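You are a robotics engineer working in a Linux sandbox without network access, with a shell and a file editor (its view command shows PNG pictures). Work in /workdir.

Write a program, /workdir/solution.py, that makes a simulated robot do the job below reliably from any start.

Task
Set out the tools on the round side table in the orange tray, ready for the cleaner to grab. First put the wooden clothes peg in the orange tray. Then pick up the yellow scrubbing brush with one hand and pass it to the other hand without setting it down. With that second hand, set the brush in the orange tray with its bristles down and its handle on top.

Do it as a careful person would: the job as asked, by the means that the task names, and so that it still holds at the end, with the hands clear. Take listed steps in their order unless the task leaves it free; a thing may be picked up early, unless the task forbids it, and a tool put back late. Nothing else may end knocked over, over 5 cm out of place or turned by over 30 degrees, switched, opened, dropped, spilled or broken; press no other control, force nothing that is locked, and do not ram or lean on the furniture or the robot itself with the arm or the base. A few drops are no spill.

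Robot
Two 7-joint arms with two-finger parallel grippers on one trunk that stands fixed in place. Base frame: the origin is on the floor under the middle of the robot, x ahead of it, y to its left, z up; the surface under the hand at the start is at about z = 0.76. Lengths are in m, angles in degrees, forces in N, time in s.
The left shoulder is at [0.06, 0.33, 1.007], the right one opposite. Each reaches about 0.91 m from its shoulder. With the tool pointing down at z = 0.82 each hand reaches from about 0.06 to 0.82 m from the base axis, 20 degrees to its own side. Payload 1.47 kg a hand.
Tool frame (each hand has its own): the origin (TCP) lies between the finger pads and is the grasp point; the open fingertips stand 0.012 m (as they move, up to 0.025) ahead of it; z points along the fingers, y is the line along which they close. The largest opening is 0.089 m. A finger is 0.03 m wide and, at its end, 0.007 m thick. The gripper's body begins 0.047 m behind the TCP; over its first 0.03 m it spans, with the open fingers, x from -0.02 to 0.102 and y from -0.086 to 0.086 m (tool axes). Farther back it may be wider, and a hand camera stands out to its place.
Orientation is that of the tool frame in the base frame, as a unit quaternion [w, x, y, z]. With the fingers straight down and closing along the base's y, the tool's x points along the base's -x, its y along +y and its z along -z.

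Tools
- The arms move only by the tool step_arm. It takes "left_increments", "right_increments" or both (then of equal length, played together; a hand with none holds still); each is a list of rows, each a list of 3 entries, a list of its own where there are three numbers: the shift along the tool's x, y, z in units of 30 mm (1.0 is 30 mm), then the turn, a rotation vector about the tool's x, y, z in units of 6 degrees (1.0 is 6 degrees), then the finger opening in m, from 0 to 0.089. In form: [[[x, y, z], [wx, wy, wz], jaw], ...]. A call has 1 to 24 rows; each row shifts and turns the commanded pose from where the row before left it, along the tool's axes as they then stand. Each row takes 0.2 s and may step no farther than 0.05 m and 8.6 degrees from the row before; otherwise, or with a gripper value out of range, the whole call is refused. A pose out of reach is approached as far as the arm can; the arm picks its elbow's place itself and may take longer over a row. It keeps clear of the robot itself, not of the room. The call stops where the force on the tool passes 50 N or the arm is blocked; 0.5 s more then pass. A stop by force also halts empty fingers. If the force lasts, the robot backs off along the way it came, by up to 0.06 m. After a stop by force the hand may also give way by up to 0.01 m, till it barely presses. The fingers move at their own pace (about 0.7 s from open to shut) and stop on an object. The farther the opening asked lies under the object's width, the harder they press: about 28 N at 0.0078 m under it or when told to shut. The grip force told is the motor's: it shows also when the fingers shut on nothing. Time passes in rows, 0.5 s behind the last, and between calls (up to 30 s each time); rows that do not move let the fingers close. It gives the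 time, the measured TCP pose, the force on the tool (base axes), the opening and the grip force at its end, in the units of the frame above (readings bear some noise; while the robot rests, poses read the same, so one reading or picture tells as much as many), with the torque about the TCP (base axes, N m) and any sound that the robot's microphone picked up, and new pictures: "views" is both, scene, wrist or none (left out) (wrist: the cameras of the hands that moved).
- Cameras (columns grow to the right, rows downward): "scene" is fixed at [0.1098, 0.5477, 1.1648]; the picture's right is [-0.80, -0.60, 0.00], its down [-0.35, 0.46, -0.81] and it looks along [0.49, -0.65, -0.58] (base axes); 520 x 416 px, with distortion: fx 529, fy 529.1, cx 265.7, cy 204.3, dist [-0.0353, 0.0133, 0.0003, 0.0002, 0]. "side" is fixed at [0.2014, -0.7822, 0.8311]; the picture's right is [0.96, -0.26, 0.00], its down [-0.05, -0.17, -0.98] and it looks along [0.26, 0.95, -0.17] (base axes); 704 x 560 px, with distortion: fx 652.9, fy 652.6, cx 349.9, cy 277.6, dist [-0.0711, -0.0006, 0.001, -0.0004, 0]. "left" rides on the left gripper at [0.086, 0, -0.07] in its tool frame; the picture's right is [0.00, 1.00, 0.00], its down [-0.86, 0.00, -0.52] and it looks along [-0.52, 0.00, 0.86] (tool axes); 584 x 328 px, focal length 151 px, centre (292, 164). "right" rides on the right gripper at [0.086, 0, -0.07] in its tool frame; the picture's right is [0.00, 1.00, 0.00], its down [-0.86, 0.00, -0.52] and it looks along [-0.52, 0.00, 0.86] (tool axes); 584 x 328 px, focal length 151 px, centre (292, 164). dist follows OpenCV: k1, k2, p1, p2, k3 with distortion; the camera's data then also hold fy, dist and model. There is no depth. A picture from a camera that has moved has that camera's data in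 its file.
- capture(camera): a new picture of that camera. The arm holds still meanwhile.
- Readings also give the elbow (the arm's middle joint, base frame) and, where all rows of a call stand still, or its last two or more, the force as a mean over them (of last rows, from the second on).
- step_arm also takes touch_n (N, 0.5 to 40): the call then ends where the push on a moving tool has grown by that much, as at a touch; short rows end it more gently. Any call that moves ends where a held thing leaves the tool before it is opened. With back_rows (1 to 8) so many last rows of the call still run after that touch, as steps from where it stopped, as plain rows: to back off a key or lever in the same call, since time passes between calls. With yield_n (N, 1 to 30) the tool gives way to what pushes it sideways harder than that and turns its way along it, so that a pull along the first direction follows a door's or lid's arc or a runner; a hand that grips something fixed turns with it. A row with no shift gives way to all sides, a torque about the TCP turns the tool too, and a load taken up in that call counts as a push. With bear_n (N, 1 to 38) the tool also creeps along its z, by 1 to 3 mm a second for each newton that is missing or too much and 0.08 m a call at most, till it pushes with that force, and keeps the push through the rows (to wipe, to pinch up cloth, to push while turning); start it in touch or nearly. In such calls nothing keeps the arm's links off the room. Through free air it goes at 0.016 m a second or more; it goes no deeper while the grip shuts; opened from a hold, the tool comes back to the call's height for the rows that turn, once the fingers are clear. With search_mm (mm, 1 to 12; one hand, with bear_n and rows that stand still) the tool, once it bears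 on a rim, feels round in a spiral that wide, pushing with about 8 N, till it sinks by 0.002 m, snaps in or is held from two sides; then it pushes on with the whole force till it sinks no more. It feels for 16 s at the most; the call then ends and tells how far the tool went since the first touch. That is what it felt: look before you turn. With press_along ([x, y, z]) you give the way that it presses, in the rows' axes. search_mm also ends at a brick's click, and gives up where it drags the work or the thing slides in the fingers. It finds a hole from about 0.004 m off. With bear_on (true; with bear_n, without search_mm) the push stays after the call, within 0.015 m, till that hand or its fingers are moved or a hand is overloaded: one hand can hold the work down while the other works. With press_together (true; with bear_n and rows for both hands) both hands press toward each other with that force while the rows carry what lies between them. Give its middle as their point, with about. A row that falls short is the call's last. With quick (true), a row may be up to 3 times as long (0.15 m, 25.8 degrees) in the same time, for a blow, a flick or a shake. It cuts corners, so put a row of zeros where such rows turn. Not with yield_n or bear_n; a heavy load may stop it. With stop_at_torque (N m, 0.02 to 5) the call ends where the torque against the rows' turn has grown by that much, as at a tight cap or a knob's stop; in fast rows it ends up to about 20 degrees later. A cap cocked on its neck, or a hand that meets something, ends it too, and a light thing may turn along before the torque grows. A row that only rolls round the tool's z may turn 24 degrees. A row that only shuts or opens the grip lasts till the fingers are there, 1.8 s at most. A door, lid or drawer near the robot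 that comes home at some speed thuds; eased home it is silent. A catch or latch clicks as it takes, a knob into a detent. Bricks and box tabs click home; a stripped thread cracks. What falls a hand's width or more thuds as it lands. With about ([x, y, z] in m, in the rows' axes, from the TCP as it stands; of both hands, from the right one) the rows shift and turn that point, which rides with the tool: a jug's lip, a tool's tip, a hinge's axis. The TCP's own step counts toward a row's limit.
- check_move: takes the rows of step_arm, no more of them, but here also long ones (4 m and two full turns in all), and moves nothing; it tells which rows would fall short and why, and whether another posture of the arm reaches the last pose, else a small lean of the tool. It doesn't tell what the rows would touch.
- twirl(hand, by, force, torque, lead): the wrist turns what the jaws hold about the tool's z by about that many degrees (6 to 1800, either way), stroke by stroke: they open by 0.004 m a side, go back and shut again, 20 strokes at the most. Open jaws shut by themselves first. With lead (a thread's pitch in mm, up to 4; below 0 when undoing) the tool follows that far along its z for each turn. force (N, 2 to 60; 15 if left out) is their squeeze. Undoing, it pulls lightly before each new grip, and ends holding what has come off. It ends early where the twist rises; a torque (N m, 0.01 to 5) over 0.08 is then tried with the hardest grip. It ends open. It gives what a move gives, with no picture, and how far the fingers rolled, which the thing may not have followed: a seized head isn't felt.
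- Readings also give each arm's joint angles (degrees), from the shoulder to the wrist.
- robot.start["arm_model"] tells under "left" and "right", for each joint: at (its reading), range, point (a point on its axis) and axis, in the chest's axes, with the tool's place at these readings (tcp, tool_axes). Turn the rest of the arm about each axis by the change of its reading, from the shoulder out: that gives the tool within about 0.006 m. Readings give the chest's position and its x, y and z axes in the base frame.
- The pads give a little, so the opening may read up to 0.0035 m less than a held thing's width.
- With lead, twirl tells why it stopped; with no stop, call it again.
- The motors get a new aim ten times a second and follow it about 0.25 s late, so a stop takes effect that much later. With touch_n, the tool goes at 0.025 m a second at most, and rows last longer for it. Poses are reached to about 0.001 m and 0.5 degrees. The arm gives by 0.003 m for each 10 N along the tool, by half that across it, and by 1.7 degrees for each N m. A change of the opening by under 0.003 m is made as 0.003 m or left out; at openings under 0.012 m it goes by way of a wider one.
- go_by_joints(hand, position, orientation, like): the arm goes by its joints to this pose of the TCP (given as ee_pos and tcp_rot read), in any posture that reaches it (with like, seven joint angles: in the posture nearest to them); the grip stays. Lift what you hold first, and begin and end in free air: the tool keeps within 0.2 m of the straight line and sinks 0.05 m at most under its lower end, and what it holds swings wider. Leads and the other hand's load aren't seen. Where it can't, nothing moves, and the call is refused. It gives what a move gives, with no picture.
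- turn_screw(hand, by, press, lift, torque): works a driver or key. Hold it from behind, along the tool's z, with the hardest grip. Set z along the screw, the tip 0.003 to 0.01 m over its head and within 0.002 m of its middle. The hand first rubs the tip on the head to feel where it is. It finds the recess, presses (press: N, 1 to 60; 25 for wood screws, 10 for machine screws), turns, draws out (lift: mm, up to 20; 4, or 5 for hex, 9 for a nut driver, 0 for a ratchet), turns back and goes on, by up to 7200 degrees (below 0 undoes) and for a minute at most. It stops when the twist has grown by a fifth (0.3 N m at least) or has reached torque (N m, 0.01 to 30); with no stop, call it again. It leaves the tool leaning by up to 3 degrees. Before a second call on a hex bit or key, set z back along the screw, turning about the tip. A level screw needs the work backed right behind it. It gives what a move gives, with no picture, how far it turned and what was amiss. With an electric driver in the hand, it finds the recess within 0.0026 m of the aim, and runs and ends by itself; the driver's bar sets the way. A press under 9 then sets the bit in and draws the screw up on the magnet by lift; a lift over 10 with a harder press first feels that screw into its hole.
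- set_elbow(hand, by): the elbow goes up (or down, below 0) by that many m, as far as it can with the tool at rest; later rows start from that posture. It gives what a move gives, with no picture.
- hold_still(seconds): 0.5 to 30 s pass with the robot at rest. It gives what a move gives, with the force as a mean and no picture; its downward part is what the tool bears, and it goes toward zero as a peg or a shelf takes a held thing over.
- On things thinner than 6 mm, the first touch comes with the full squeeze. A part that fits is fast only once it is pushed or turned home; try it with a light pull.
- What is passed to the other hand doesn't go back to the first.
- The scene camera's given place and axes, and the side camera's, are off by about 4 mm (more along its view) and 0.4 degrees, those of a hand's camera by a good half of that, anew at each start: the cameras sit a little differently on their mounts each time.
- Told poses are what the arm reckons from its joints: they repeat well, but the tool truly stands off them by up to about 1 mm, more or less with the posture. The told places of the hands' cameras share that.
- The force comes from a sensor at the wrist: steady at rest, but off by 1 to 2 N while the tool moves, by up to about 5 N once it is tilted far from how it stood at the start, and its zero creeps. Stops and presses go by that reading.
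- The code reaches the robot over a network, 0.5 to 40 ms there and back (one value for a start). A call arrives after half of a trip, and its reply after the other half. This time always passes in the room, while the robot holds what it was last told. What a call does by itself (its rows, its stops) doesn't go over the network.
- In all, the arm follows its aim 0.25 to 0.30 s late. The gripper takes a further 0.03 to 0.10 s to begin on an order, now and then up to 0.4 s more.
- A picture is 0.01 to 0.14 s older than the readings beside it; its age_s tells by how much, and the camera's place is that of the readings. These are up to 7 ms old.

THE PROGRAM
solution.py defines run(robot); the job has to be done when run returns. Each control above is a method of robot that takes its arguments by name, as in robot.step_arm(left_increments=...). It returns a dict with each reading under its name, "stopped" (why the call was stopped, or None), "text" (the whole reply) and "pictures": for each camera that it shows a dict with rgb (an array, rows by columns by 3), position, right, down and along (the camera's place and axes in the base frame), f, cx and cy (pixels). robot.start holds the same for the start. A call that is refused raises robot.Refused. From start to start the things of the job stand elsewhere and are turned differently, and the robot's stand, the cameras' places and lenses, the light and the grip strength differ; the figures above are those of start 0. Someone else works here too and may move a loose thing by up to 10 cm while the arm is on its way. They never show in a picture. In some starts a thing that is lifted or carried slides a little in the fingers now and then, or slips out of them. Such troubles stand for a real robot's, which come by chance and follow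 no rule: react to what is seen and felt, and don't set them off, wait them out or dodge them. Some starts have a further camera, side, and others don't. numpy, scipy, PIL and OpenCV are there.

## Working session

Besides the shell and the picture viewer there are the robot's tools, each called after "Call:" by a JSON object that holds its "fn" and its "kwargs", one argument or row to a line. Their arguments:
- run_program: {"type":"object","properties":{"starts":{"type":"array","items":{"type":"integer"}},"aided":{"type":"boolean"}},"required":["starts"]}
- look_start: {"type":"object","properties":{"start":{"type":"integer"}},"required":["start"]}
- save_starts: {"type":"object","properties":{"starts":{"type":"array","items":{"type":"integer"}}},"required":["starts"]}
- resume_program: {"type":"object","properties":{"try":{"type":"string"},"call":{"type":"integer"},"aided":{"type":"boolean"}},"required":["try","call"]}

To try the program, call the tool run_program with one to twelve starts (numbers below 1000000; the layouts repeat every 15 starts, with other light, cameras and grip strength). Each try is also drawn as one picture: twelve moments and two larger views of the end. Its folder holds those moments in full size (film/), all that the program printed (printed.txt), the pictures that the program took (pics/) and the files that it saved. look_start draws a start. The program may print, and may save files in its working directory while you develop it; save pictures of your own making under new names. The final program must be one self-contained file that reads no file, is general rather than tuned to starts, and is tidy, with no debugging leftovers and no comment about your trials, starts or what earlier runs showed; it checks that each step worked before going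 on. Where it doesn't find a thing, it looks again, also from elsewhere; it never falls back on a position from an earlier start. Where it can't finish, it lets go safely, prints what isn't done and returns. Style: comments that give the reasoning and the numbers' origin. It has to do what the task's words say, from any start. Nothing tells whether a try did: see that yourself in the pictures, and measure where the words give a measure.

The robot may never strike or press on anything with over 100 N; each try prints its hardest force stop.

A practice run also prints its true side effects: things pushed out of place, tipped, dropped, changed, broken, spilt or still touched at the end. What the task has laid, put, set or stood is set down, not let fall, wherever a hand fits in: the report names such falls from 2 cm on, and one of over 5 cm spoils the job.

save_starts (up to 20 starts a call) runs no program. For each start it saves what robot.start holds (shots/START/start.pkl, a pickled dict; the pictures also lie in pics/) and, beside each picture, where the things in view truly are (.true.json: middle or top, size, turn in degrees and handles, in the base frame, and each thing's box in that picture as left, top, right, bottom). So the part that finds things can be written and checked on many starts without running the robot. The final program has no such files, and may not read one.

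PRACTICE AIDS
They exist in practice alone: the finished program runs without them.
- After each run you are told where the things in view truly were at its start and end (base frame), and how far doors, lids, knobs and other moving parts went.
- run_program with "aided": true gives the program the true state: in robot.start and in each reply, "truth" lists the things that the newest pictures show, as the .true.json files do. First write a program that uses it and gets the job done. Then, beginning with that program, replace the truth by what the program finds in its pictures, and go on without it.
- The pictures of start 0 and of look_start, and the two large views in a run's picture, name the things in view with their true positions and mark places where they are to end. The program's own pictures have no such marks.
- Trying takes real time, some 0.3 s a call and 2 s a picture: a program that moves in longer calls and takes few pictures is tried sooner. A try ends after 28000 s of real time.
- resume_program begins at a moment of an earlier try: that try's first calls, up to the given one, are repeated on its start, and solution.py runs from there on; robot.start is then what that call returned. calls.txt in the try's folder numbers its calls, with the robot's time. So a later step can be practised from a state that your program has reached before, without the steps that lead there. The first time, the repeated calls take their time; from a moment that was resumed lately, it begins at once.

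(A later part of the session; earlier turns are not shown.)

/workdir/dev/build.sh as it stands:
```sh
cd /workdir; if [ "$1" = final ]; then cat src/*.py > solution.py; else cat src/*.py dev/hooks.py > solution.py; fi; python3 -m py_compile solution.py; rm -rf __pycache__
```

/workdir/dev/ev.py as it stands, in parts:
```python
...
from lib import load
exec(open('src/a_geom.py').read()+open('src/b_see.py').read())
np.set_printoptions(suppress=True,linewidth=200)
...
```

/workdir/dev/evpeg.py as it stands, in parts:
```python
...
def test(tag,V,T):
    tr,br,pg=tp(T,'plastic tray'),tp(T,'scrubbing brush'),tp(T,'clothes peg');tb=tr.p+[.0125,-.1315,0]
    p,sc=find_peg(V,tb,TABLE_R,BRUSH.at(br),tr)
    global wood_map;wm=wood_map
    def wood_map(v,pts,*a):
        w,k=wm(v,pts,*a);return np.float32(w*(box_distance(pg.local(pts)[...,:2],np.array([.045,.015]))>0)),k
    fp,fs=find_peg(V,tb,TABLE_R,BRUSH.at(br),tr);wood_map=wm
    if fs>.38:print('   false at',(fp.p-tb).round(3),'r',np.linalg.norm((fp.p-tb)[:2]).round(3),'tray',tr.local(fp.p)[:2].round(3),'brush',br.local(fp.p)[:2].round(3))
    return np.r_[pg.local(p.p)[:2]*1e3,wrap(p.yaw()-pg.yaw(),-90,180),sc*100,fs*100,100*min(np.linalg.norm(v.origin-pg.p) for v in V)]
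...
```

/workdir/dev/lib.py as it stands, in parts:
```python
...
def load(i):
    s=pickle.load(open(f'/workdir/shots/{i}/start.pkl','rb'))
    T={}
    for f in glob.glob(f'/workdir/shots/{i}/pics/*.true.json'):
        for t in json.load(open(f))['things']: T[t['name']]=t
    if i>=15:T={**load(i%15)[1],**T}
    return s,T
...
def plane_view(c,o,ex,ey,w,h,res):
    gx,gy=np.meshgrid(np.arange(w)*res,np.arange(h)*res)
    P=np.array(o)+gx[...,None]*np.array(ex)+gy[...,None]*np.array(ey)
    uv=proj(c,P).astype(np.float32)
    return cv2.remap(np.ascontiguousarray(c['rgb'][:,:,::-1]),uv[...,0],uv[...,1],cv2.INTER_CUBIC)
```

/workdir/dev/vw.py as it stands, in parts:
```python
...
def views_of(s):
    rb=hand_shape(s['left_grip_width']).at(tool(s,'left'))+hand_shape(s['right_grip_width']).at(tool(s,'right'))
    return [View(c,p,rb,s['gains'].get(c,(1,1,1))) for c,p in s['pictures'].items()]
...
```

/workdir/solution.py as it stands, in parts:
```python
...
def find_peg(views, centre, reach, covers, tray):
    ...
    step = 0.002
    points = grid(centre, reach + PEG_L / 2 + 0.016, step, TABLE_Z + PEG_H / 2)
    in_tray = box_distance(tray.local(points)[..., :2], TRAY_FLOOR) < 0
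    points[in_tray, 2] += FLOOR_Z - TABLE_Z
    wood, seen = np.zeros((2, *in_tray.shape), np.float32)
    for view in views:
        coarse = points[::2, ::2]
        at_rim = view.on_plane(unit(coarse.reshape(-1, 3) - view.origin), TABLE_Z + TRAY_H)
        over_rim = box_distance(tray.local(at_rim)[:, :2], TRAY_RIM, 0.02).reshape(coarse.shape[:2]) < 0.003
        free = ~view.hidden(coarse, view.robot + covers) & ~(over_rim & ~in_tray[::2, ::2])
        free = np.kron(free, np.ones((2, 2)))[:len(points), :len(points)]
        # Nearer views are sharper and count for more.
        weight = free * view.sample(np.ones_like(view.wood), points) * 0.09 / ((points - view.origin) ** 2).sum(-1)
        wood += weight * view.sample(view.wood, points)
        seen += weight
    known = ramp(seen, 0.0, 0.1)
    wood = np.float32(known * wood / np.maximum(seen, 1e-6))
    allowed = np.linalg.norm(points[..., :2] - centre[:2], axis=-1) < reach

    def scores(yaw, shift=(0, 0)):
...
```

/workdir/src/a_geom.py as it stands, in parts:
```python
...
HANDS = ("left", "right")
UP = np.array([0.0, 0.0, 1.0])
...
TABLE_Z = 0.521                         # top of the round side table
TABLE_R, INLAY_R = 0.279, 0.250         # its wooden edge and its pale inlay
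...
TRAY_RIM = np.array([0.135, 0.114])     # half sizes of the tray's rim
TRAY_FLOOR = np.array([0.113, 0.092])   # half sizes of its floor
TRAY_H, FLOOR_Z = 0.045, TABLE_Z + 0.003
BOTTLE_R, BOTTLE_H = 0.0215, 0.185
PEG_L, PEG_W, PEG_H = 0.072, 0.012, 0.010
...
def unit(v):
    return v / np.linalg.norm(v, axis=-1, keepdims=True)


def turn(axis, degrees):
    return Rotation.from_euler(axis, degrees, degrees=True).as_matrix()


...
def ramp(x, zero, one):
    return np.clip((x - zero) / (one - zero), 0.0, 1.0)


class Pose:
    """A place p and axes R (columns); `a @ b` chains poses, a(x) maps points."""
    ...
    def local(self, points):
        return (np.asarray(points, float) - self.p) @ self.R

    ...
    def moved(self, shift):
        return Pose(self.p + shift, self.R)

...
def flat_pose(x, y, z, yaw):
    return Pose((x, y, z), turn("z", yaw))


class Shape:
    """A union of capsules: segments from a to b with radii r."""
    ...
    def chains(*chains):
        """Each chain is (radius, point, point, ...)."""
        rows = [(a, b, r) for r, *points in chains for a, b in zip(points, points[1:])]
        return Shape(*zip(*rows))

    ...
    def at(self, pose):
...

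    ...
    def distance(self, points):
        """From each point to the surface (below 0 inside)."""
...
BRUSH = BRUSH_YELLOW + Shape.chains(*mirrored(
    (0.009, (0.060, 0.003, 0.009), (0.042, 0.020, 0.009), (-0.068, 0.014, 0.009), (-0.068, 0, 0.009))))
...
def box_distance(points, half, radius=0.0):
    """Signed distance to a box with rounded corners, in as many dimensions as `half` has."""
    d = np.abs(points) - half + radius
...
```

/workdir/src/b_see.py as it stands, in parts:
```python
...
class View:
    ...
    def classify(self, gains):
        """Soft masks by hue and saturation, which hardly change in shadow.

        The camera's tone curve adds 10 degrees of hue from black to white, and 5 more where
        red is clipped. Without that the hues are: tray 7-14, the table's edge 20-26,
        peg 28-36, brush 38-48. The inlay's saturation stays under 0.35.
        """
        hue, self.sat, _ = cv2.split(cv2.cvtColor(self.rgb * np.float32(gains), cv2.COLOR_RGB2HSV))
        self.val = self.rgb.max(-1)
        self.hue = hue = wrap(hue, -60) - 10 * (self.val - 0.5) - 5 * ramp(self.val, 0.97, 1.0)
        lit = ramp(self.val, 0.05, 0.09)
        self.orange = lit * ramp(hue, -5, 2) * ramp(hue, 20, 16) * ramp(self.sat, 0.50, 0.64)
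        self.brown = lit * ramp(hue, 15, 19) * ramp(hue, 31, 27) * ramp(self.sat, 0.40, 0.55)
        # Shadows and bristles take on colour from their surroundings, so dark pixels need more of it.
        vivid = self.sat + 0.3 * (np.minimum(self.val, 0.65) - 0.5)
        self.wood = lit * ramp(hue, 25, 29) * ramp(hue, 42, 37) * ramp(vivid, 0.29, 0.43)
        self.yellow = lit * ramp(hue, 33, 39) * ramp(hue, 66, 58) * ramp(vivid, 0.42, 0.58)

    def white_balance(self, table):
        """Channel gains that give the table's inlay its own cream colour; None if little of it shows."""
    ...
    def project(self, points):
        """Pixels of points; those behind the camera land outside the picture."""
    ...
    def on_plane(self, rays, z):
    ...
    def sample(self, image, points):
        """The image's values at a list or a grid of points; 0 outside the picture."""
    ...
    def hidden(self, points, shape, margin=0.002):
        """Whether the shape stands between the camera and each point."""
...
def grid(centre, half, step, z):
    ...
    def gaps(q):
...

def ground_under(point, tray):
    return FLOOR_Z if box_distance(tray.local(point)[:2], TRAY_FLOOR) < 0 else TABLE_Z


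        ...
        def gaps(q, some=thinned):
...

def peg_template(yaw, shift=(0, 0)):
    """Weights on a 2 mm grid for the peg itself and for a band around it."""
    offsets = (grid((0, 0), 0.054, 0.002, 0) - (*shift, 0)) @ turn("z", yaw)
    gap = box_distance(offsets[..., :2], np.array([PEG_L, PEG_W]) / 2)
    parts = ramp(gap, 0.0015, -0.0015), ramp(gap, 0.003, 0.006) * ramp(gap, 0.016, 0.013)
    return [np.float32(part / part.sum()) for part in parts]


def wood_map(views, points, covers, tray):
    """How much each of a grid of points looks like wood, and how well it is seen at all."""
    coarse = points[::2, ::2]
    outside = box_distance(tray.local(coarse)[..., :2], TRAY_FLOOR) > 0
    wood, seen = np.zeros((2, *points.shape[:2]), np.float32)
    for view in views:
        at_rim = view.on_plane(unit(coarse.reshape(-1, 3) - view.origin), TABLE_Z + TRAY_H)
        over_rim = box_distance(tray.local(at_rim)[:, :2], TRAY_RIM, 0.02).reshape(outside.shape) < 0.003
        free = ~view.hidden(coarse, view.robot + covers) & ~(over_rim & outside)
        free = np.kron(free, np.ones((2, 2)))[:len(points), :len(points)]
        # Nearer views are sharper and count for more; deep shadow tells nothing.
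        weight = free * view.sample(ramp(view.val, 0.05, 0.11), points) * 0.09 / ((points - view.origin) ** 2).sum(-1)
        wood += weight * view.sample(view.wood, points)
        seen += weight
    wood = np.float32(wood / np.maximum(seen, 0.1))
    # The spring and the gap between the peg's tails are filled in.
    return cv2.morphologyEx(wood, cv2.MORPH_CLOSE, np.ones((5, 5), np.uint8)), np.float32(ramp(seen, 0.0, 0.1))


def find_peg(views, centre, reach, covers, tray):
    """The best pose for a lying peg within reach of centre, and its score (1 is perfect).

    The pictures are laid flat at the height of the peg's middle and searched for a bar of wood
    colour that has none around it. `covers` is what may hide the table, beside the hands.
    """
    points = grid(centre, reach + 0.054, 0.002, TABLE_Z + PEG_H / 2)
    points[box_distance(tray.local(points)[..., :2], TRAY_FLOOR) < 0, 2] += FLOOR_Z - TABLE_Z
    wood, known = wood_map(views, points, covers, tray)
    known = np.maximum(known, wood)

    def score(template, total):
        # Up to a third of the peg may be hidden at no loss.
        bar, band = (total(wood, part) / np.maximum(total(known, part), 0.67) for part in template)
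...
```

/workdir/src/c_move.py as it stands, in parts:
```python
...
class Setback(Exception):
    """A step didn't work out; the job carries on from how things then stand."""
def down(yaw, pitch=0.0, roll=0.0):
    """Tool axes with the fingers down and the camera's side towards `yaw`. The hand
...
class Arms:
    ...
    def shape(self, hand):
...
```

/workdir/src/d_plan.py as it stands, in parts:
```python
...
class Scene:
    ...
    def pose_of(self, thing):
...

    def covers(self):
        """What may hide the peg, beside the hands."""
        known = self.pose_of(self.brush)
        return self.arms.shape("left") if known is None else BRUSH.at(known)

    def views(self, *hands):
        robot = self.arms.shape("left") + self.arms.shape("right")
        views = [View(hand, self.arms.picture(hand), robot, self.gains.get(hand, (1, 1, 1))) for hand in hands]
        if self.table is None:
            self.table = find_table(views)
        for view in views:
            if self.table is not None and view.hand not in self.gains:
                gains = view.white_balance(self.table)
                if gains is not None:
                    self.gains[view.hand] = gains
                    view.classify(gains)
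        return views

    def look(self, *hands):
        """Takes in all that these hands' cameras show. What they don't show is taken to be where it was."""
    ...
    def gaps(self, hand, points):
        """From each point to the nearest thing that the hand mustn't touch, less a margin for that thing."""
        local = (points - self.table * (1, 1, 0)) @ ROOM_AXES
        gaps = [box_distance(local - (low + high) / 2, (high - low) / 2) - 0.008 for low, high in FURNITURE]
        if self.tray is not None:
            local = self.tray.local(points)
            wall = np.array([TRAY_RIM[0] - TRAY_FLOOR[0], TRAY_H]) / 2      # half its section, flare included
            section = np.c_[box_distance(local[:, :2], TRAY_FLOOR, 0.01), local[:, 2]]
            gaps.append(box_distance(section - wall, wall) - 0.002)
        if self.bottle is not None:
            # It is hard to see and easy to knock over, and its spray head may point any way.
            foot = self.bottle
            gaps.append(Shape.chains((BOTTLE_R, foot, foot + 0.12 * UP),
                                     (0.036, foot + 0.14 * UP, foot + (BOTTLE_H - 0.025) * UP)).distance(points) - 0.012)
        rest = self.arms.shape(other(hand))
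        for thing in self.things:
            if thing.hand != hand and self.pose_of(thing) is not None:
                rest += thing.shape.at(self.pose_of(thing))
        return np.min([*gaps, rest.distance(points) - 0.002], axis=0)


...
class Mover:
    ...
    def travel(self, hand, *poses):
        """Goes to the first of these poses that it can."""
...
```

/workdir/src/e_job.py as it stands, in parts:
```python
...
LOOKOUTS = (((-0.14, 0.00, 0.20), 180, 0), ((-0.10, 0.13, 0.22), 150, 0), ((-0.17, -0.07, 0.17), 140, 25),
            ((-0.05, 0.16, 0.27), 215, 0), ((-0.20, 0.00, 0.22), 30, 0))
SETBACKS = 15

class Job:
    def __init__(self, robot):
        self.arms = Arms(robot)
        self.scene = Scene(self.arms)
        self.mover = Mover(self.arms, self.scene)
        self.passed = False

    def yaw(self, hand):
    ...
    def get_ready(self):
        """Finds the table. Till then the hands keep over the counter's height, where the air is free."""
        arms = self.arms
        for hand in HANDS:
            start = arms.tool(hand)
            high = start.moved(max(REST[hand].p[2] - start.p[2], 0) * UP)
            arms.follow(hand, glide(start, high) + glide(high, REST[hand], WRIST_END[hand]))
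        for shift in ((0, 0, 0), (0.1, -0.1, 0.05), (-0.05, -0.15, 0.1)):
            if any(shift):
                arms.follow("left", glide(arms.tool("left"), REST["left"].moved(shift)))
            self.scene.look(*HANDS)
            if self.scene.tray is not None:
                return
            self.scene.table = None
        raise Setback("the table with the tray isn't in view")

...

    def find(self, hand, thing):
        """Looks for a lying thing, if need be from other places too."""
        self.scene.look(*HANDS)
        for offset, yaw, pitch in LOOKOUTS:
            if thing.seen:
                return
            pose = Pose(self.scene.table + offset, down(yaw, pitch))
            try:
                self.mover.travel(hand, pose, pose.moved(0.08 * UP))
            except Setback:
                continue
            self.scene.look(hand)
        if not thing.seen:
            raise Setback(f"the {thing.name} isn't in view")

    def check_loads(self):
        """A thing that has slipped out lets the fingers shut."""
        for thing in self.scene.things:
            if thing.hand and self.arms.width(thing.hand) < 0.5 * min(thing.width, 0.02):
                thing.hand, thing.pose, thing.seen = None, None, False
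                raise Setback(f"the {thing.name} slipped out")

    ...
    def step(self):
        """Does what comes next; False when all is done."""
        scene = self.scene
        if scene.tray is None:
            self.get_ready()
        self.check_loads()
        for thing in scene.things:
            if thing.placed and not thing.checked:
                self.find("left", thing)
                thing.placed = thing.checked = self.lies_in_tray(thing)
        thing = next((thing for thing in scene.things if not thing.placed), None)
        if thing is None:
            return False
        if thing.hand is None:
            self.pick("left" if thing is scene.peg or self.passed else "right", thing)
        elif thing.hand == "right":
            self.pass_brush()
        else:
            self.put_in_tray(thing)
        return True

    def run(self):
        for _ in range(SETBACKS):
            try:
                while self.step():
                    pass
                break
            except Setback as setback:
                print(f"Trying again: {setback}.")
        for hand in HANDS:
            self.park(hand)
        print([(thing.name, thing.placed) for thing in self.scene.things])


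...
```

View /workdir/dev/m1.png

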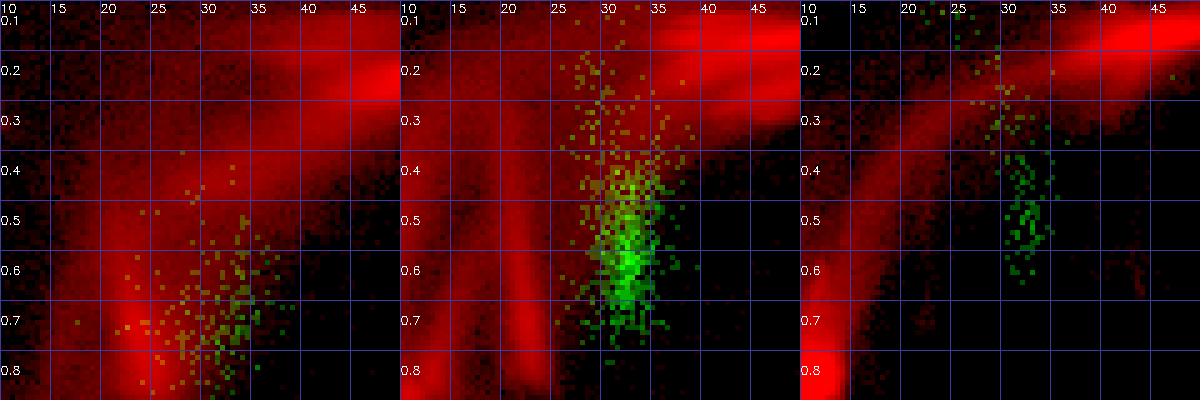

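```bash
cd /workdir && export OMP_NUM_THREADS=1 && cat > dev/tunepeg2.py <<'EOF'
import sys;sys.path.insert(0,'dev')
exec(open('dev/vw.py').read().split("if __name__")[0])
from lib import load
def tp(T,n): t=T[n];return flat_pose(*t['centre'][:2],t['centre'][2]-{'clothes peg':0,'scrubbing brush':.042,'plastic tray':.022}[n],t['yaw'])
D=[]
for i in range(60):
    s,T=load(i);s['gains']={};s['pictures']={c:s['pictures'][c] for c in HANDS};V=views_of(s)
    tr,br,pg=tp(T,'plastic tray'),tp(T,'scrubbing brush'),tp(T,'clothes peg');tb=tr.p+[.0125,-.1315,0]
    pts=grid(tb,TABLE_R+.02,.002,.526);c=pts[::2,::2];out=box_distance(tr.local(c)[...,:2],TRAY_FLOOR)>0;W=[]
    for v in V:
        g=v.white_balance(tb)
        if g is not None:v.classify(g)
        ar=v.on_plane(unit(c.reshape(-1,3)-v.origin),.566);orim=box_distance(tr.local(ar)[:,:2],TRAY_RIM,.02).reshape(out.shape)<.003
        free=np.kron(~v.hidden(c,v.robot+BRUSH.at(br))&~(orim&out),np.ones((2,2)))[:len(pts),:len(pts)]
        W.append((v.hue,v.sat,v.val,v.project(pts).astype(np.float32),np.float32(free*v.sample(ramp(v.val,.05,.11),pts)*.09/((pts-v.origin)**2).sum(-1))))
    D.append((W,np.linalg.norm((pts-pg.p)[...,:2],axis=-1),np.linalg.norm((pts-tb)[...,:2],axis=-1)<TABLE_R-.008))
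TP=[peg_template(y) for y in range(0,180,10)];TP=[a-b for a,b in TP]
def ev(h0,h1,c0,c1,cl,fl):
    R=[]
    for W,d,al in D:
        w=0;sn=0
        for hue,sat,val,px,wt in W:
            viv=sat+.3*(np.minimum(val,.65)-.5);m=np.float32(ramp(val,.05,.09)*ramp(hue,h0,h1)*ramp(hue,42,37)*ramp(viv*hue,c0,c1))
            w=w+wt*cv2.remap(m,px[...,0],px[...,1],1);sn=sn+wt
        w=np.float32(w/np.maximum(sn,fl))
        if cl:w=cv2.morphologyEx(w,cv2.MORPH_CLOSE,np.ones((cl,cl),np.uint8))
        M=np.max([cv2.filter2D(w,-1,t,borderType=0) for t in TP],0)*al
        R.append((M[d<.012].max(),M[d>.06].max()))
    R=np.array(R);print((h0,h1,c0,c1,cl,fl),'true',np.percentile(R[:,0],[0,3,10,50]).round(2),'false',np.percentile(R[:,1],[50,90,100]).round(2),'margin',np.sort(R[:,0]-R[:,1])[:4].round(2),flush=True)
for a in eval(sys.argv[1]):ev(*a)
EOF
(python3 dev/tunepeg2.py "[(25,29,9,13,5,.1),(25,29,11,15,5,.1),(25,29,11,15,0,.1),(26,30,11,15,5,.3),(26,30,10,14,5,.3)]" & python3 dev/tunepeg2.py "[(25,29,11,15,5,.4),(24,28,11,15,5,.4),(26,29,12,15,5,.4),(27,30,11,14,5,.4),(25,29,10,13,5,.5)]"; wait)
```

```text
(25, 29, 11, 15, 5, 0.4) true [0.15 0.22 0.58 0.71] false [0.36 0.48 0.62] margin [-0.14 -0.14  0.03  0.06]
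(25, 29, 9, 13, 5, 0.1) true [0.2  0.3  0.71 0.82] false [0.5  0.56 0.67] margin [-0.21 -0.17 -0.12  0.12]
(24, 28, 11, 15, 5, 0.4) true [0.15 0.22 0.57 0.71] false [0.42 0.55 0.64] margin [-0.19 -0.18 -0.03 -0.03]
(25, 29, 11, 15, 5, 0.1) true [0.18 0.23 0.59 0.71] false [0.46 0.55 0.67] margin [-0.2  -0.11  0.03  0.07]
(26, 29, 12, 15, 5, 0.4) true [0.15 0.21 0.55 0.68] false [0.35 0.48 0.61] margin [-0.13 -0.11  0.05  0.06]
(25, 29, 11, 15, 0, 0.1) true [0.18 0.22 0.53 0.67] false [0.45 0.55 0.65] margin [-0.23 -0.09  0.03  0.03]
(26, 30, 11, 15, 5, 0.3) true [0.18 0.23 0.59 0.71] false [0.38 0.5  0.56] margin [-0.1  -0.08  0.07  0.1 ]
(27, 30, 11, 14, 5, 0.4) true [0.16 0.23 0.62 0.75] false [0.34 0.47 0.53] margin [-0.11 -0.05  0.08  0.1 ]
(26, 30, 10, 14, 5, 0.3) true [0.19 0.27 0.66 0.78] false [0.41 0.52 0.54] margin [-0.11 -0.1   0.04  0.12]
(25, 29, 10, 13, 5, 0.5) true [0.13 0.21 0.67 0.81] false [0.37 0.51 0.59] margin [-0.23 -0.15 -0.07  0.09]
```

```bash
cd /workdir && export OMP_NUM_THREADS=1 && python3 - <<'EOF'
s=open('dev/tunepeg2.py').read()
s=s.replace("v.sample(ramp(v.val,.05,.11),pts)","v.sample(np.ones_like(v.val),pts)").replace("def ev(h0,h1,c0,c1,cl,fl):","def ev(h0,h1,c0,c1,cl,fl,v0,v1,dk):").replace("ramp(val,.05,.09)*ramp(hue,h0,h1)","ramp(val,v0,v1)*ramp(hue-dk*ramp(val,.3,.1),h0,h1)").replace("print((h0,h1,c0,c1,cl,fl)","print((h0,h1,c0,c1,cl,fl,v0,v1,dk),np.argsort(R[:,0]-R[:,1])[:4]")
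open('dev/tunepeg2.py','w').write(s)
EOF
(python3 dev/tunepeg2.py "[(25,29,9,13,0,.1,.07,.13,0),(25,29,9,13,5,.1,.07,.13,0),(26,30,10,14,5,.3,.07,.13,0),(26,30,10,14,5,.3,.1,.18,0)]" & python3 dev/tunepeg2.py "[(25,29,10,14,5,.3,.07,.13,2),(25,29,10,14,5,.3,.09,.15,2),(25,29,10,13,5,.3,.12,.2,2),(24,28,11,14,5,.3,.07,.13,4)]"; wait)
python3 - <<'EOF'
import sys;sys.path.insert(0,'dev')
exec(open('dev/vw.py').read().split("if __name__")[0])
from lib import load,plane_view
ims=[]
for i in (15,57,12):
    s,T=load(i);tb=np.array(T['plastic tray']['centre'])+[.0125,-.1315,0];tb[2]=.526
    ims.append(np.hstack([cv2.convertScaleAbs(plane_view(s['pictures'][c],tb+[.3,.3,0],[0,-1,0],[-1,0,0],300,300,.002),alpha=1.5) for c in HANDS]))
cv2.imwrite('dev/m1.png',np.vstack([np.hstack(ims[:2]),np.hstack([ims[2],ims[2]*0])]))
EOF
```

```text
(25, 29, 9, 13, 0, 0.1, 0.07, 0.13, 0) [ 0 57 15 10] true [0.19 0.26 0.66 0.77] false [0.48 0.58 0.66] margin [-0.26 -0.18 -0.11  0.06]
(25, 29, 10, 14, 5, 0.3, 0.07, 0.13, 2) [57  0 15 43] true [0.19 0.27 0.64 0.78] false [0.37 0.47 0.53] margin [-0.12 -0.08  0.02  0.15]
(25, 29, 10, 14, 5, 0.3, 0.09, 0.15, 2) [57  0 15 51] true [0.19 0.27 0.64 0.78] false [0.36 0.47 0.52] margin [-0.12 -0.08  0.02  0.14]
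(25, 29, 9, 13, 5, 0.1, 0.07, 0.13, 0) [ 0 57 15 10] true [0.2  0.3  0.7  0.82] false [0.48 0.56 0.67] margin [-0.21 -0.18 -0.12  0.12]
(25, 29, 10, 13, 5, 0.3, 0.12, 0.2, 2) [57 51  0 15] true [0.18 0.26 0.65 0.8 ] false [0.34 0.42 0.5 ] margin [-0.14 -0.09 -0.07 -0.02]
(26, 30, 10, 14, 5, 0.3, 0.07, 0.13, 0) [57  0 15 43] true [0.19 0.27 0.64 0.77] false [0.38 0.48 0.54] margin [-0.12 -0.1   0.04  0.14]
(24, 28, 11, 14, 5, 0.3, 0.07, 0.13, 4) [57  0 15 43] true [0.19 0.25 0.62 0.75] false [0.35 0.45 0.51] margin [-0.12 -0.06  0.05  0.17]
(26, 30, 10, 14, 5, 0.3, 0.1, 0.18, 0) [57  0 51 15] true [0.18 0.27 0.63 0.77] false [0.34 0.45 0.51] margin [-0.11 -0.07 -0.01  0.04]
```

View /workdir/dev/m1.png

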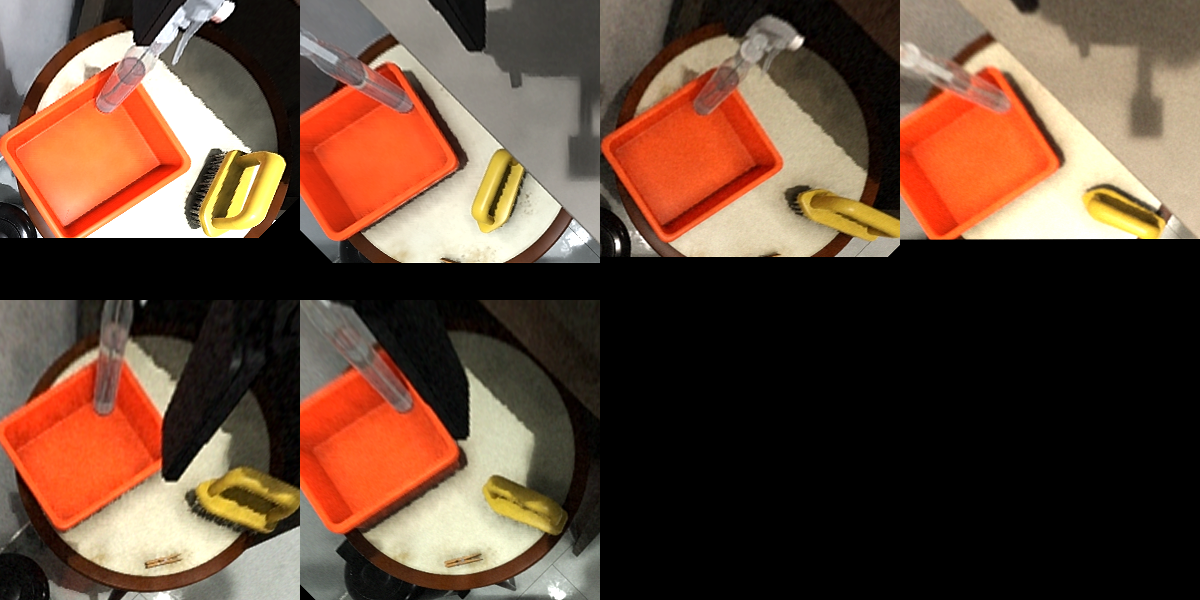

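```bash
cd /workdir && export OMP_NUM_THREADS=1 && python3 - <<'EOF'
s=open('src/b_see.py').read()
i=s.index('def peg_template')
s=s[:i]+'''def peg_template(yaw, shift=(0, 0)):
    """Weights on a 2 mm grid for the peg itself and for a band around it. The band counts
    double beyond the ends, which tells a peg from a piece of a long edge."""
    offsets = ((grid((0, 0), 0.062, 0.002, 0) - (*shift, 0)) @ turn("z", yaw))[..., :2]
    gap = box_distance(offsets, np.array([PEG_L, PEG_W]) / 2)
    bar, band = ramp(gap, 0.0015, -0.0015), ramp(gap, 0.003, 0.006) * ramp(gap, 0.016, 0.013)
    ends = ramp(box_distance(np.abs(offsets) - (0.053, 0), np.array([0.008, 0.006])), 0.0015, -0.0015)
    return np.float32(bar / bar.sum()), np.float32(band / band.sum() + 0.7 * ends / ends.sum())


def wood_map(views, points, covers, tray):
    """How much each of a grid of points looks like wood, and how far that can be told."""
    coarse = points[::2, ::2]
    outside = box_distance(tray.local(coarse)[..., :2], TRAY_FLOOR) > 0
    wood, seen, near = np.zeros((3, *points.shape[:2]))
    for view in views:
        at_rim = view.on_plane(unit(coarse.reshape(-1, 3) - view.origin), TABLE_Z + TRAY_H)
        over_rim = box_distance(tray.local(at_rim)[:, :2], TRAY_RIM, 0.02).reshape(outside.shape) < 0.003
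        free = ~view.hidden(coarse, view.robot + covers) & ~(over_rim & outside)
        free = np.kron(free, np.ones((2, 2)))[:len(points), :len(points)]
        # From 0.42 m on the peg is under 4 pixels wide and blurs into its ground.
        sharp = (0.42 ** 2 / ((points - view.origin) ** 2).sum(-1)) ** 2
        weight = sharp * free * view.sample(ramp(view.val, 0.05, 0.11), points)
        wood, seen, near = wood + weight * view.sample(view.wood, points), seen + weight, near + sharp
    # The spring and the gap between the peg's tails are filled in.
    wood = cv2.morphologyEx(np.float32(wood / np.maximum(seen, 1)), cv2.MORPH_CLOSE, np.ones((5, 5), np.uint8))
    # Only a close view gets the benefit of the doubt for what is hidden or in deep shadow.
    return wood, np.float32(np.max([wood, ramp(seen, 0, 1), ramp(near, 6, 2)], axis=0))


def find_peg(views, centre, reach, covers, tray):
    """The best pose for a lying peg within reach of centre, and its score (1 is perfect).

    The pictures are laid flat at the height of the peg's middle and searched for a bar of wood
    colour that has none around it. `covers` is what may hide the table, beside the hands.
    """
    points = grid(centre, reach + 0.064, 0.002, TABLE_Z + PEG_H / 2)
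    points[box_distance(tray.local(points)[..., :2], TRAY_FLOOR) < 0, 2] += FLOOR_Z - TABLE_Z
    wood, known = wood_map(views, points, covers, tray)

    def score(template, total):
        bar, band = template
        return (total(wood, bar) - total(wood, band)) / np.maximum(total(known, bar), 0.67)

    def everywhere(image, weights):
        return cv2.filter2D(image, -1, weights, borderType=cv2.BORDER_CONSTANT)

    def at_best(image, weights):
        return (image[row - 31:row + 32, column - 31:column + 32] * weights).sum()

    allowed = np.linalg.norm(points[..., :2] - centre[:2], axis=-1) < reach
    maps = np.where(allowed, [score(peg_template(yaw), everywhere) for yaw in range(0, 180, 10)], -9)
    k, row, column = np.unravel_index(maps.argmax(), maps.shape)
    start = np.array([0, 0, 10 * k])        # mm, mm, degrees
    best = minimize(lambda q: -score(peg_template(q[2], np.clip(q[:2], -6, 6) / 1000), at_best), start,
                    method="Nelder-Mead",
                    options={"initial_simplex": start + np.diag([2, 2, 4, 0])[:, :3], "xatol": 0.1, "fatol": 1e-3})
    x, y, z = points[row, column] + (*np.clip(best.x[:2], -6, 6) / 1000, 0)
    return flat_pose(x, y, z, best.x[2]), -best.fun
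'''
s=s.replace("self.wood = lit * ramp(hue, 25, 29) * ramp(hue, 42, 37) * ramp(vivid, 0.29, 0.43)","""# Where the table's edge blurs into the inlay, hue times colourfulness stays under about 11.
        self.wood = (lit * ramp(hue - 3 * ramp(self.val, 0.3, 0.1), 25, 29) * ramp(hue, 42, 37)
                     * ramp(vivid * hue, 10, 14))""")
open('src/b_see.py','w').write(s)
s=open('src/e_job.py').read()
a=s.index('    def find(self');b=s.index('    def check_loads')
s=s[:a]+'''    def find(self, hand, thing):
        """Looks for a lying thing from one lookout after another, beginning with a new one after a setback."""
        for k in range(len(LOOKOUTS)):
            offset, yaw, pitch = LOOKOUTS[(self.setbacks // 2 + k) % len(LOOKOUTS)]
            pose = Pose(self.scene.table + offset, down(yaw, pitch))
            try:
                self.mover.travel(hand, pose, pose.moved(0.08 * UP))
            except Setback:
                continue
            self.scene.look(*HANDS)
            if thing.seen:
                return
        raise Setback(f"the {thing.name} isn't in view")

'''+s[b:]
s=s.replace("        self.passed = False\n","        self.passed, self.setbacks = False, 0\n")
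s=s.replace('''                print(f"Trying again: {setback}.")''','''                self.setbacks += 1
                print(f"Trying again: {setback}.")''').replace("SETBACKS = 15","SETBACKS = 5")
s=s.replace('''                self.find("left", thing)
                thing.placed''','''                scene.look(*HANDS)
                if not thing.seen:
                    self.find("left", thing)
                thing.placed''')
open('src/e_job.py','w').write(s)
EOF
python3 dev/evpeg.py starts | tail -12;python3 dev/evpeg.py 008_start3 0 2 3 4 5; sh dev/build.sh
```

```text
10 [-9.  2.  7. 43. 29. 44.]
15 [-295.  281.   40.   20.   20.   43.]
17 [ 4. -3. -3. 38. 31. 37.]
37 [10. -1. -2. 79. 18. 39.]
38 [ 7. -0. -2. 40. 24. 39.]
52 [ 7. -1. -1. 75. 24. 37.]
   false at [-0.005 -0.275  0.005] r 0.275 tray [ 0.345 -0.216] brush [-0.135  0.17 ]
55 [ 5. -2.  1. 79. 43. 39.]
57 [  70. -443.   22.   20.   20.   46.]
[[-3.2 -5.2 -2.2 37.2 17.5 33.2]
 [ 2.1 -0.6 -0.6 79.2 22.  39.3]
 [ 7.   2.9  8.1 88.7 36.7 45.2]]
0 [ 6.  0. -0. 57. 17. 47.]
2 [ 4.  3. -0. 78.  8. 20.]
3 [ 5.  2.  0. 77. 11. 16.]
4 [ 5.  2.  0. 69.  7. 13.]
5 [ 5.  3.  1. 72. 22. 20.]
```

Call:
{"fn": "run_program", "kwargs": {
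  "starts": [3],
  "aided": true
}}

```text
start 3: the program ran to its end; ended at 180 s after 153 calls; force stops 0; side effects: none; picture: runs/009_start3/film.png
truly, at the start (base frame, m): clothes peg middle [0.429, 0.042, 0.526], turned -94.0 degrees; orange tray top [0.589, 0.175, 0.524], turned -57.0 degrees; scrubbing brush middle [0.481, -0.064, 0.563], turned 42.0 degrees; clear spray bottle trigger middle [0.685, 0.115, 0.675], turned to -0.0 degrees (shut 0.0, open 20.0); spray head middle [0.694, 0.131, 0.621], turned 62.0 degrees; round side table middle [0.602, 0.043, 0.261], turned -45.0 degrees; spray bottle middle [0.698, 0.139, 0.596], turned 62.0 degrees; plastic tray middle [0.589, 0.175, 0.543], turned -57.0 degrees
truly, at the end (base frame, m): clothes peg middle [0.6, 0.244, 0.529], turned -87.0 degrees; orange tray top [0.589, 0.175, 0.524], turned -57.0 degrees; scrubbing brush middle [0.481, -0.064, 0.563], turned 42.0 degrees; spray head middle [0.694, 0.131, 0.621], turned 62.0 degrees; clear spray bottle trigger middle [0.685, 0.115, 0.675], turned to -0.0 degrees (shut 0.0, open 20.0); plastic tray middle [0.589, 0.175, 0.543], turned -57.0 degrees; spray bottle middle [0.698, 0.139, 0.596], turned 62.0 degrees
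truly, parts that move: clear spray bottle trigger turns from 0 (shut) to 20 (open) degrees: -0 at the start, -0 to -0 on the way, -0 at the end; floor bin lid turns from 0 (shut) to 98 (open) degrees: -0 at the start, -0 to -0 on the way, -0 at the end
Trying again: the peg isn't in view.
Trying again: the peg isn't in view.
Trying again: the peg isn't in view.
Trying again: the peg isn't in view.
Trying again: the peg isn't in view.
[('peg', True), ('brush', False)]
```

```bash
cd /workdir && export OMP_NUM_THREADS=1 && head -58 runs/009_start3/log.txt | grep -v 'tray.*same' | cut -c1-170; python3 dev/vw.py wood peg 009_start3:7:l 009_start3:8:l 009_start3:9:l 009_start3:10:l 009_start3:11:l 009_start3:12:l
```

```text
   2.2   #1 l 8 [450, 289, 841] y165 l0 w 88.8 F [0, 0, 0] [84, -12, -79, 142, -18, 42, -176] e 1.3 
   5.2   #2 r 11 [450, -290, 840] y205 l0 w 88.8 F [0, 0, 0] [-90, 22, 96, 142, -32, 45, -175] e 1.28 
   5.2     find_table lr [0.6   0.04  0.521]
   5.2   view 0
   5.2     find_tray lr err[0, 1, -22] y0 t0/0
   5.2     find_bottle lr err[-1, 1, -72] y-62 t0/0
   5.2     find_brush lr err[1, 1, 0] y0 t0/0 m0.92
   5.2     find_peg lr err[0, -5, 0] y0 t0/0 s0.56
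   5.2 pick left peg
   9.3   #6 l 12 [460, 40, 720] y180 l0 w 88.8 F [0, 0, 0] [166, -46, -129, 118, -56, 44, -107] e 1.18 
   9.3   dock l c0.0 [460, 40, 721] y180 l0 jaw 0.089 room 109 cpu0.1
   9.3   view 1
   9.3     find_brush lr err[0, 0, 0] y0 t0/0 m0.90
   9.3     find_peg lr err[1, -4, 0] y0 t0/0 s0.78
  14.1   #10 l 16 [430, 38, 639] y266 l0 w 88.8 F [0, 0, 0] [165, -62, -129, 118, -76, 44, -8] e 1.12 
  14.1   dock l c0.5 [430, 38, 548] y266 l0 jaw 0.04 room 12 cpu0.1
  14.1   view 2
  14.1     find_brush l err[1, -3, 0] y1 t0/0 m0.87
  14.1     find_peg l err[2, -5, 0] y0 t0/0 s0.83
  15.8   #13 l 1 [430, 37, 638] y266 l0 w 88.8 F [0, 0, 0] [165, -62, -130, 117, -76, 44, -7] e 1.12 
  15.8   dock l c0.0 [431, 37, 548] y266 l0 jaw 0.04 room 12 cpu0.1
  17.0   #14 l 1 [431, 37, 638] y266 l0 w 40.4 F [0, 0, 0] [165, -62, -130, 118, -76, 44, -7] e 1.12 
  19.8   #15 l 11 [431, 37, 589] y266 l0 w 40.4 F [0, 0, 0] [165, -72, -130, 112, -86, 48, -4] e 1.06 
  19.8   view 3
  19.8     find_peg l err[2, -4, 0] y0 t0/0 s0.85
  22.3   #17 l 9 [431, 37, 548] y266 l0 w 40.4 F [0, 0, 0] [165, -80, -131, 108, -92, 48, -4] e 1.02 
  22.3   view 4
  22.3     find_peg l err[2, -5, 0] y-0 t0/0 s0.80
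  23.6   #19 l 1 [431, 37, 548] y266 l0 w 12.3 F [0, 0, 0] [165, -80, -131, 108, -92, 48, -4] e 1.02 
  24.6   #20 l 1 [430, 38, 560] y266 l0 w 12.3 F [0, 0, 0] [164, -78, -130, 110, -92, 49, -4] e 1.03 
  24.6 put_in_tray peg
  24.6   view 5
  24.6     find_brush lr err[4, 1, 0] y-3 t0/0 m0.86
  28.2   #24 l 13 [600, 238, 613] y273 l0 w 12.3 F [0, 0, 0] [143, -75, -127, 98, -77, 53, -35] e 1.05 
  28.2   dock l c1.6 [601, 239, 551] y273 l0 jaw 0.032 room 13 cpu0.3
  28.2   view 6
  28.2     find_brush lr err[2, 3, 0] y-0 t0/0 m0.88
  29.5   #28 l 1 [601, 239, 612] y273 l0 w 12.3 F [0, 0, 0] [143, -75, -127, 98, -77, 53, -35] e 1.05 
  29.5   dock l c1.5 [601, 239, 551] y273 l0 jaw 0.032 room 13 cpu0.2
  34.6   #29 l 24 [601, 240, 552] y273 l0 w 12.3 F [0, 0, 0] [146, -82, -131, 92, -81, 49, -36] e 1.01 stopped in row 23 (left hand): the force on the tool changed by as 
  35.6   #30 l 1 [601, 240, 551] y273 l0 w 32.4 F [0, 0, 0] [146, -82, -131, 92, -81, 49, -36] e 1.01 
  37.1   #31 l 4 [602, 240, 642] y273 l0 w 32.4 F [0, 0, 0] [141, -73, -123, 100, -75, 55, -36] e 1.07 
  37.1   view 7
  37.1     find_brush lr err[2, 2, 0] y0 t0/0 m0.88
  37.1     find_peg lr err[4, -15, 0] y0 t0/0 s0.42
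  41.6   #35 l 15 [460, 40, 722] y180 l0 w 32.4 F [0, 0, 0] [152, -68, -108, 117, -78, 65, -98] e 1.1 
  41.6   dock l c0.0 [460, 40, 721] y180 l0 jaw 0.032 room 108 cpu0.1
  41.6   view 8
  41.6     find_brush lr err[1, 0, 0] y-0 t0/0 m0.91
  41.6     find_peg lr err[-147, -406, -3] y57 t0/0 s0.14
  44.4   #39 l 6 [500, 170, 741] y150 l0 w 32.4 F [0, 0, 0] [130, -67, -104, 123, -77, 66, -143] e 1.11 
  44.4   dock l c0.0 [500, 170, 741] y150 l0 jaw 0.032 room 133 cpu0.1
```

View /workdir/dev/m1.png

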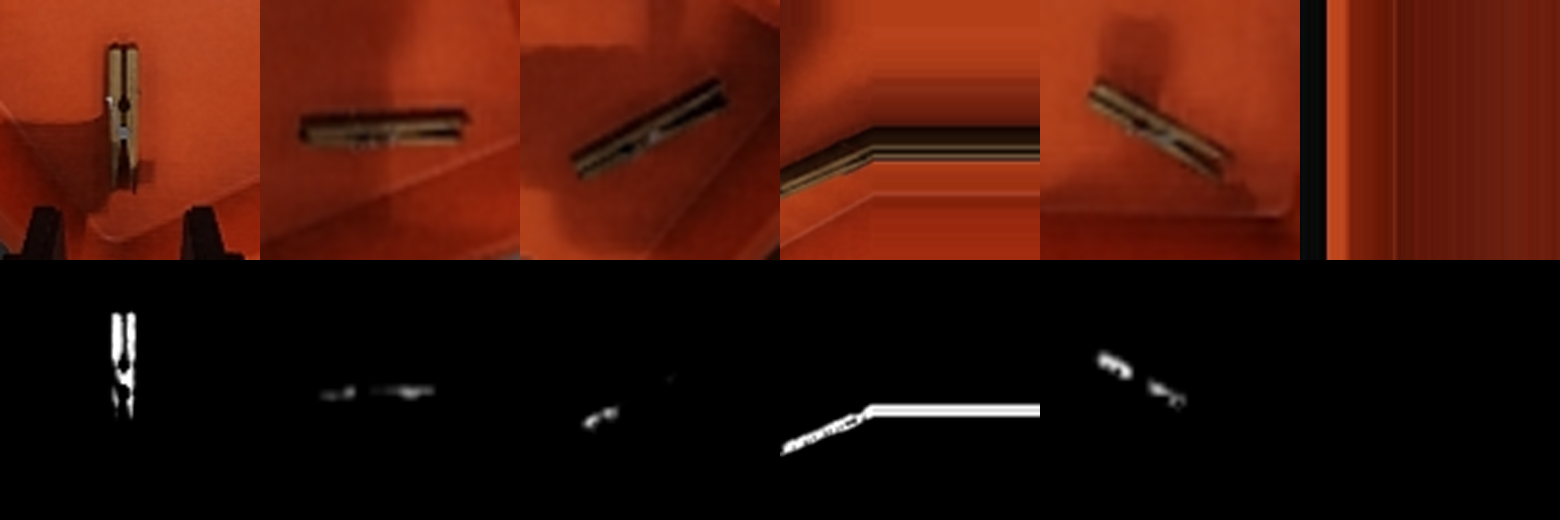

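```bash
cd /workdir && export OMP_NUM_THREADS=1 && python3 - <<'EOF'
s=open('src/b_see.py').read()
s=s.replace('''        self.yellow = lit''','''        # The tray's strong colour bleeds into a thin thing, so in there all that is duller counts.
        self.dull = lit * np.maximum(ramp(hue, 15, 20), ramp(self.sat, 0.76, 0.64))
        self.yellow = lit''')
s=s.replace('''    outside = box_distance(tray.local(coarse)[..., :2], TRAY_FLOOR) > 0
''','''    from_floor = box_distance(tray.local(points)[..., :2], TRAY_FLOOR)
''')
s=s.replace('''.reshape(outside.shape) < 0.003
        free = ~view.hidden(coarse, view.robot + covers) & ~(over_rim & outside)
''','''.reshape(coarse.shape[:2])
        behind_wall = np.where(from_floor[::2, ::2] < 0, over_rim > -0.012, over_rim < 0.003)
        free = ~view.hidden(coarse, view.robot + covers) & ~behind_wall
''')
s=s.replace('''        wood, seen, near = wood + weight * view.sample(view.wood, points), seen + weight, near + sharp
''','''        wood += weight * np.where(from_floor < 0, view.sample(view.dull, points), view.sample(view.wood, points))
        seen, near = seen + weight, near + sharp
''')
open('src/b_see.py','w').write(s)
EOF
python3 dev/evpeg.py 009_start3 7 8 9 10 11 12 | grep -v false;python3 dev/evpeg.py starts | tail -9; python3 dev/vw.py dull peg 009_start3:7:l 009_start3:8:l 009_start3:9:l 009_start3:7:r 009_start3:11:l 009_start3:12:r
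```

```text
7 [ 4.  3. -0. 83. 65. 20.]
8 [ 4.  1. -2. 87. 15. 40.]
9 [ 2.  2.  1. 85. 18. 33.]
10 [118.  92. -88.  47.  47.  38.]
11 [ 6.  3.  0. 80. 43. 36.]
12 [ 381. -192.   46.   32.   32.   35.]
   false at [0.101 0.1   0.008] r 0.142 tray [0.088 0.078] brush [-0.195 -0.216]
55 [ 5. -2.  1. 79. 45. 39.]
   false at [0.104 0.098 0.008] r 0.143 tray [0.092 0.079] brush [-0.333 -0.028]
56 [ 4.  2.  0. 74. 43. 37.]
   false at [0.089 0.103 0.008] r 0.136 tray [0.079 0.069] brush [ 0.319 -0.083]
57 [  56. -328.  -16.   46.   46.   46.]
[[-12.3  -5.7  -2.2  45.4  24.8  33.2]
 [  2.1  -0.7  -0.7  79.2  40.2  39.3]
 [  7.    2.9   3.3  88.7  46.7  45.2]]
```

View /workdir/dev/m1.png

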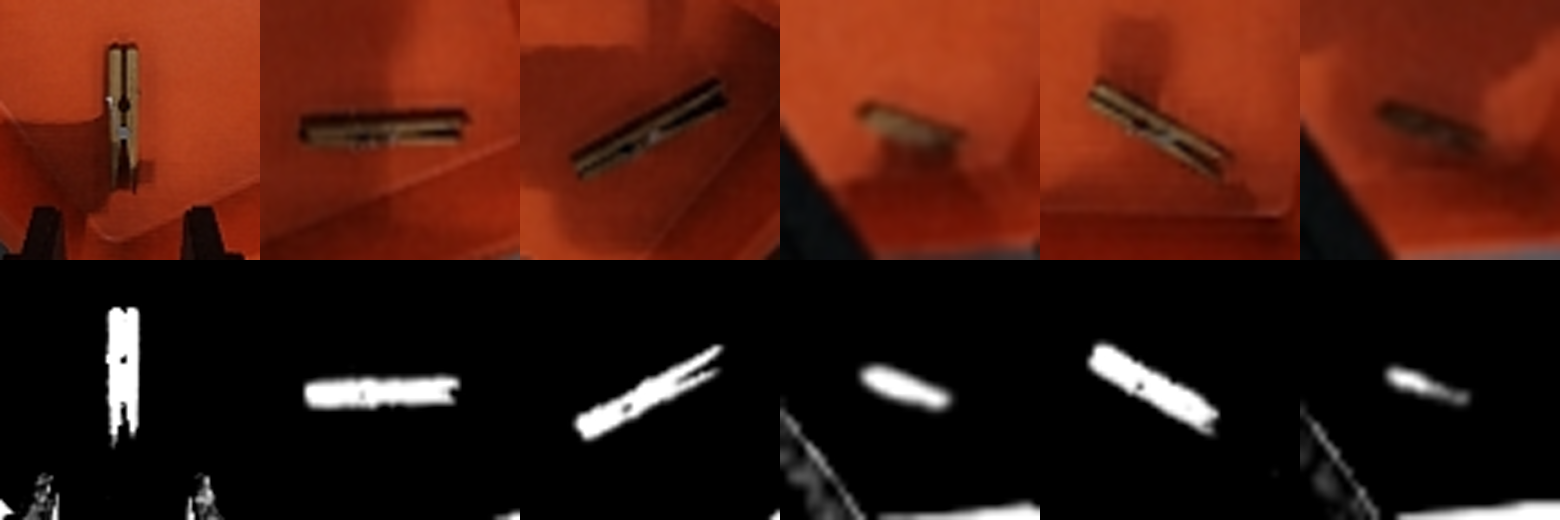

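```bash
cd /workdir && export OMP_NUM_THREADS=1 && python3 - <<'EOF'
s=open('src/b_see.py').read()
s=s.replace('''        free = ~view.hidden(coarse, view.robot + covers) & ~behind_wall
''','''        free = ~view.hidden(coarse, view.robot + covers, 0.005) & ~behind_wall & ~covered
''')
s=s.replace('''    wood, seen, near = np.zeros((3''','''    covered = covers.distance(coarse.reshape(-1, 3)).reshape(coarse.shape[:2]) < 0.004
    wood, seen, near = np.zeros((3''')
s=s.replace('''def ground_under(''','''def bottle_shape(foot):
    """Generous: its spray head may point any way."""
    return Shape.chains((BOTTLE_R + 0.004, foot, foot + 0.12 * UP), (0.04, foot + 0.14 * UP, foot + (BOTTLE_H - 0.025) * UP))


def ground_under(''')
open('src/b_see.py','w').write(s)
s=open('src/d_plan.py').read()
a=s.index('    def covers');b=s.index('    def views')
s=s[:a]+'''    def covers(self):
        """What may hide the peg, beside the hands."""
        shapes = [] if self.bottle is None else [bottle_shape(self.bottle)]
        if self.pose_of(self.brush) is not None:
            shapes.append(BRUSH.at(self.pose_of(self.brush)))
        return sum(shapes, Shape.chains((0, (0, 0, 0), (0, 0, 0))))

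'''+s[b:]
a=s.index('            # It is hard to see');b=s.index('        rest = self.arms.shape')
s=s[:a]+'''            gaps.append(bottle_shape(self.bottle).distance(points) - 0.008)     # hard to see, easy to knock over
'''+s[b:]
open('src/d_plan.py','w').write(s)
s=open('dev/evpeg.py').read()
s=s.replace("BRUSH.at(br),tr)","BRUSH.at(br)+bottle_shape(tr((.09,.072,.003))),tr)")
open('dev/evpeg.py','w').write(s)
EOF
python3 dev/evpeg.py 009_start3 7 8 9 10 11 12 ;python3 dev/evpeg.py starts | tail -7; sh dev/build.sh
```

```text
   false at [-0.066  0.072  0.008] r 0.098 tray [ 0.021 -0.077] brush [0.161 0.097]
7 [ 4.  3. -0. 83. 58. 20.]
8 [ 4.  1. -2. 87. 13. 40.]
9 [ 2.  2.  1. 85. 16. 33.]
10 [  8.   3. -12.  44.  10.  38.]
11 [ 6.  3.  0. 80. 18. 36.]
12 [ 378. -195.   43.   25.   25.   35.]
52 [ 7. -1. -1. 75. 24. 37.]
   false at [-0.005 -0.275  0.005] r 0.275 tray [ 0.345 -0.216] brush [-0.135  0.17 ]
55 [ 5. -2.  1. 79. 43. 39.]
57 [  67. -444.   21.   20.   20.   46.]
[[-3.2 -5.3 -2.2 37.7 17.  33.2]
 [ 2.1 -0.7 -0.3 79.2 23.6 39.3]
 [ 7.4  2.9  8.1 88.7 37.9 45.2]]
```

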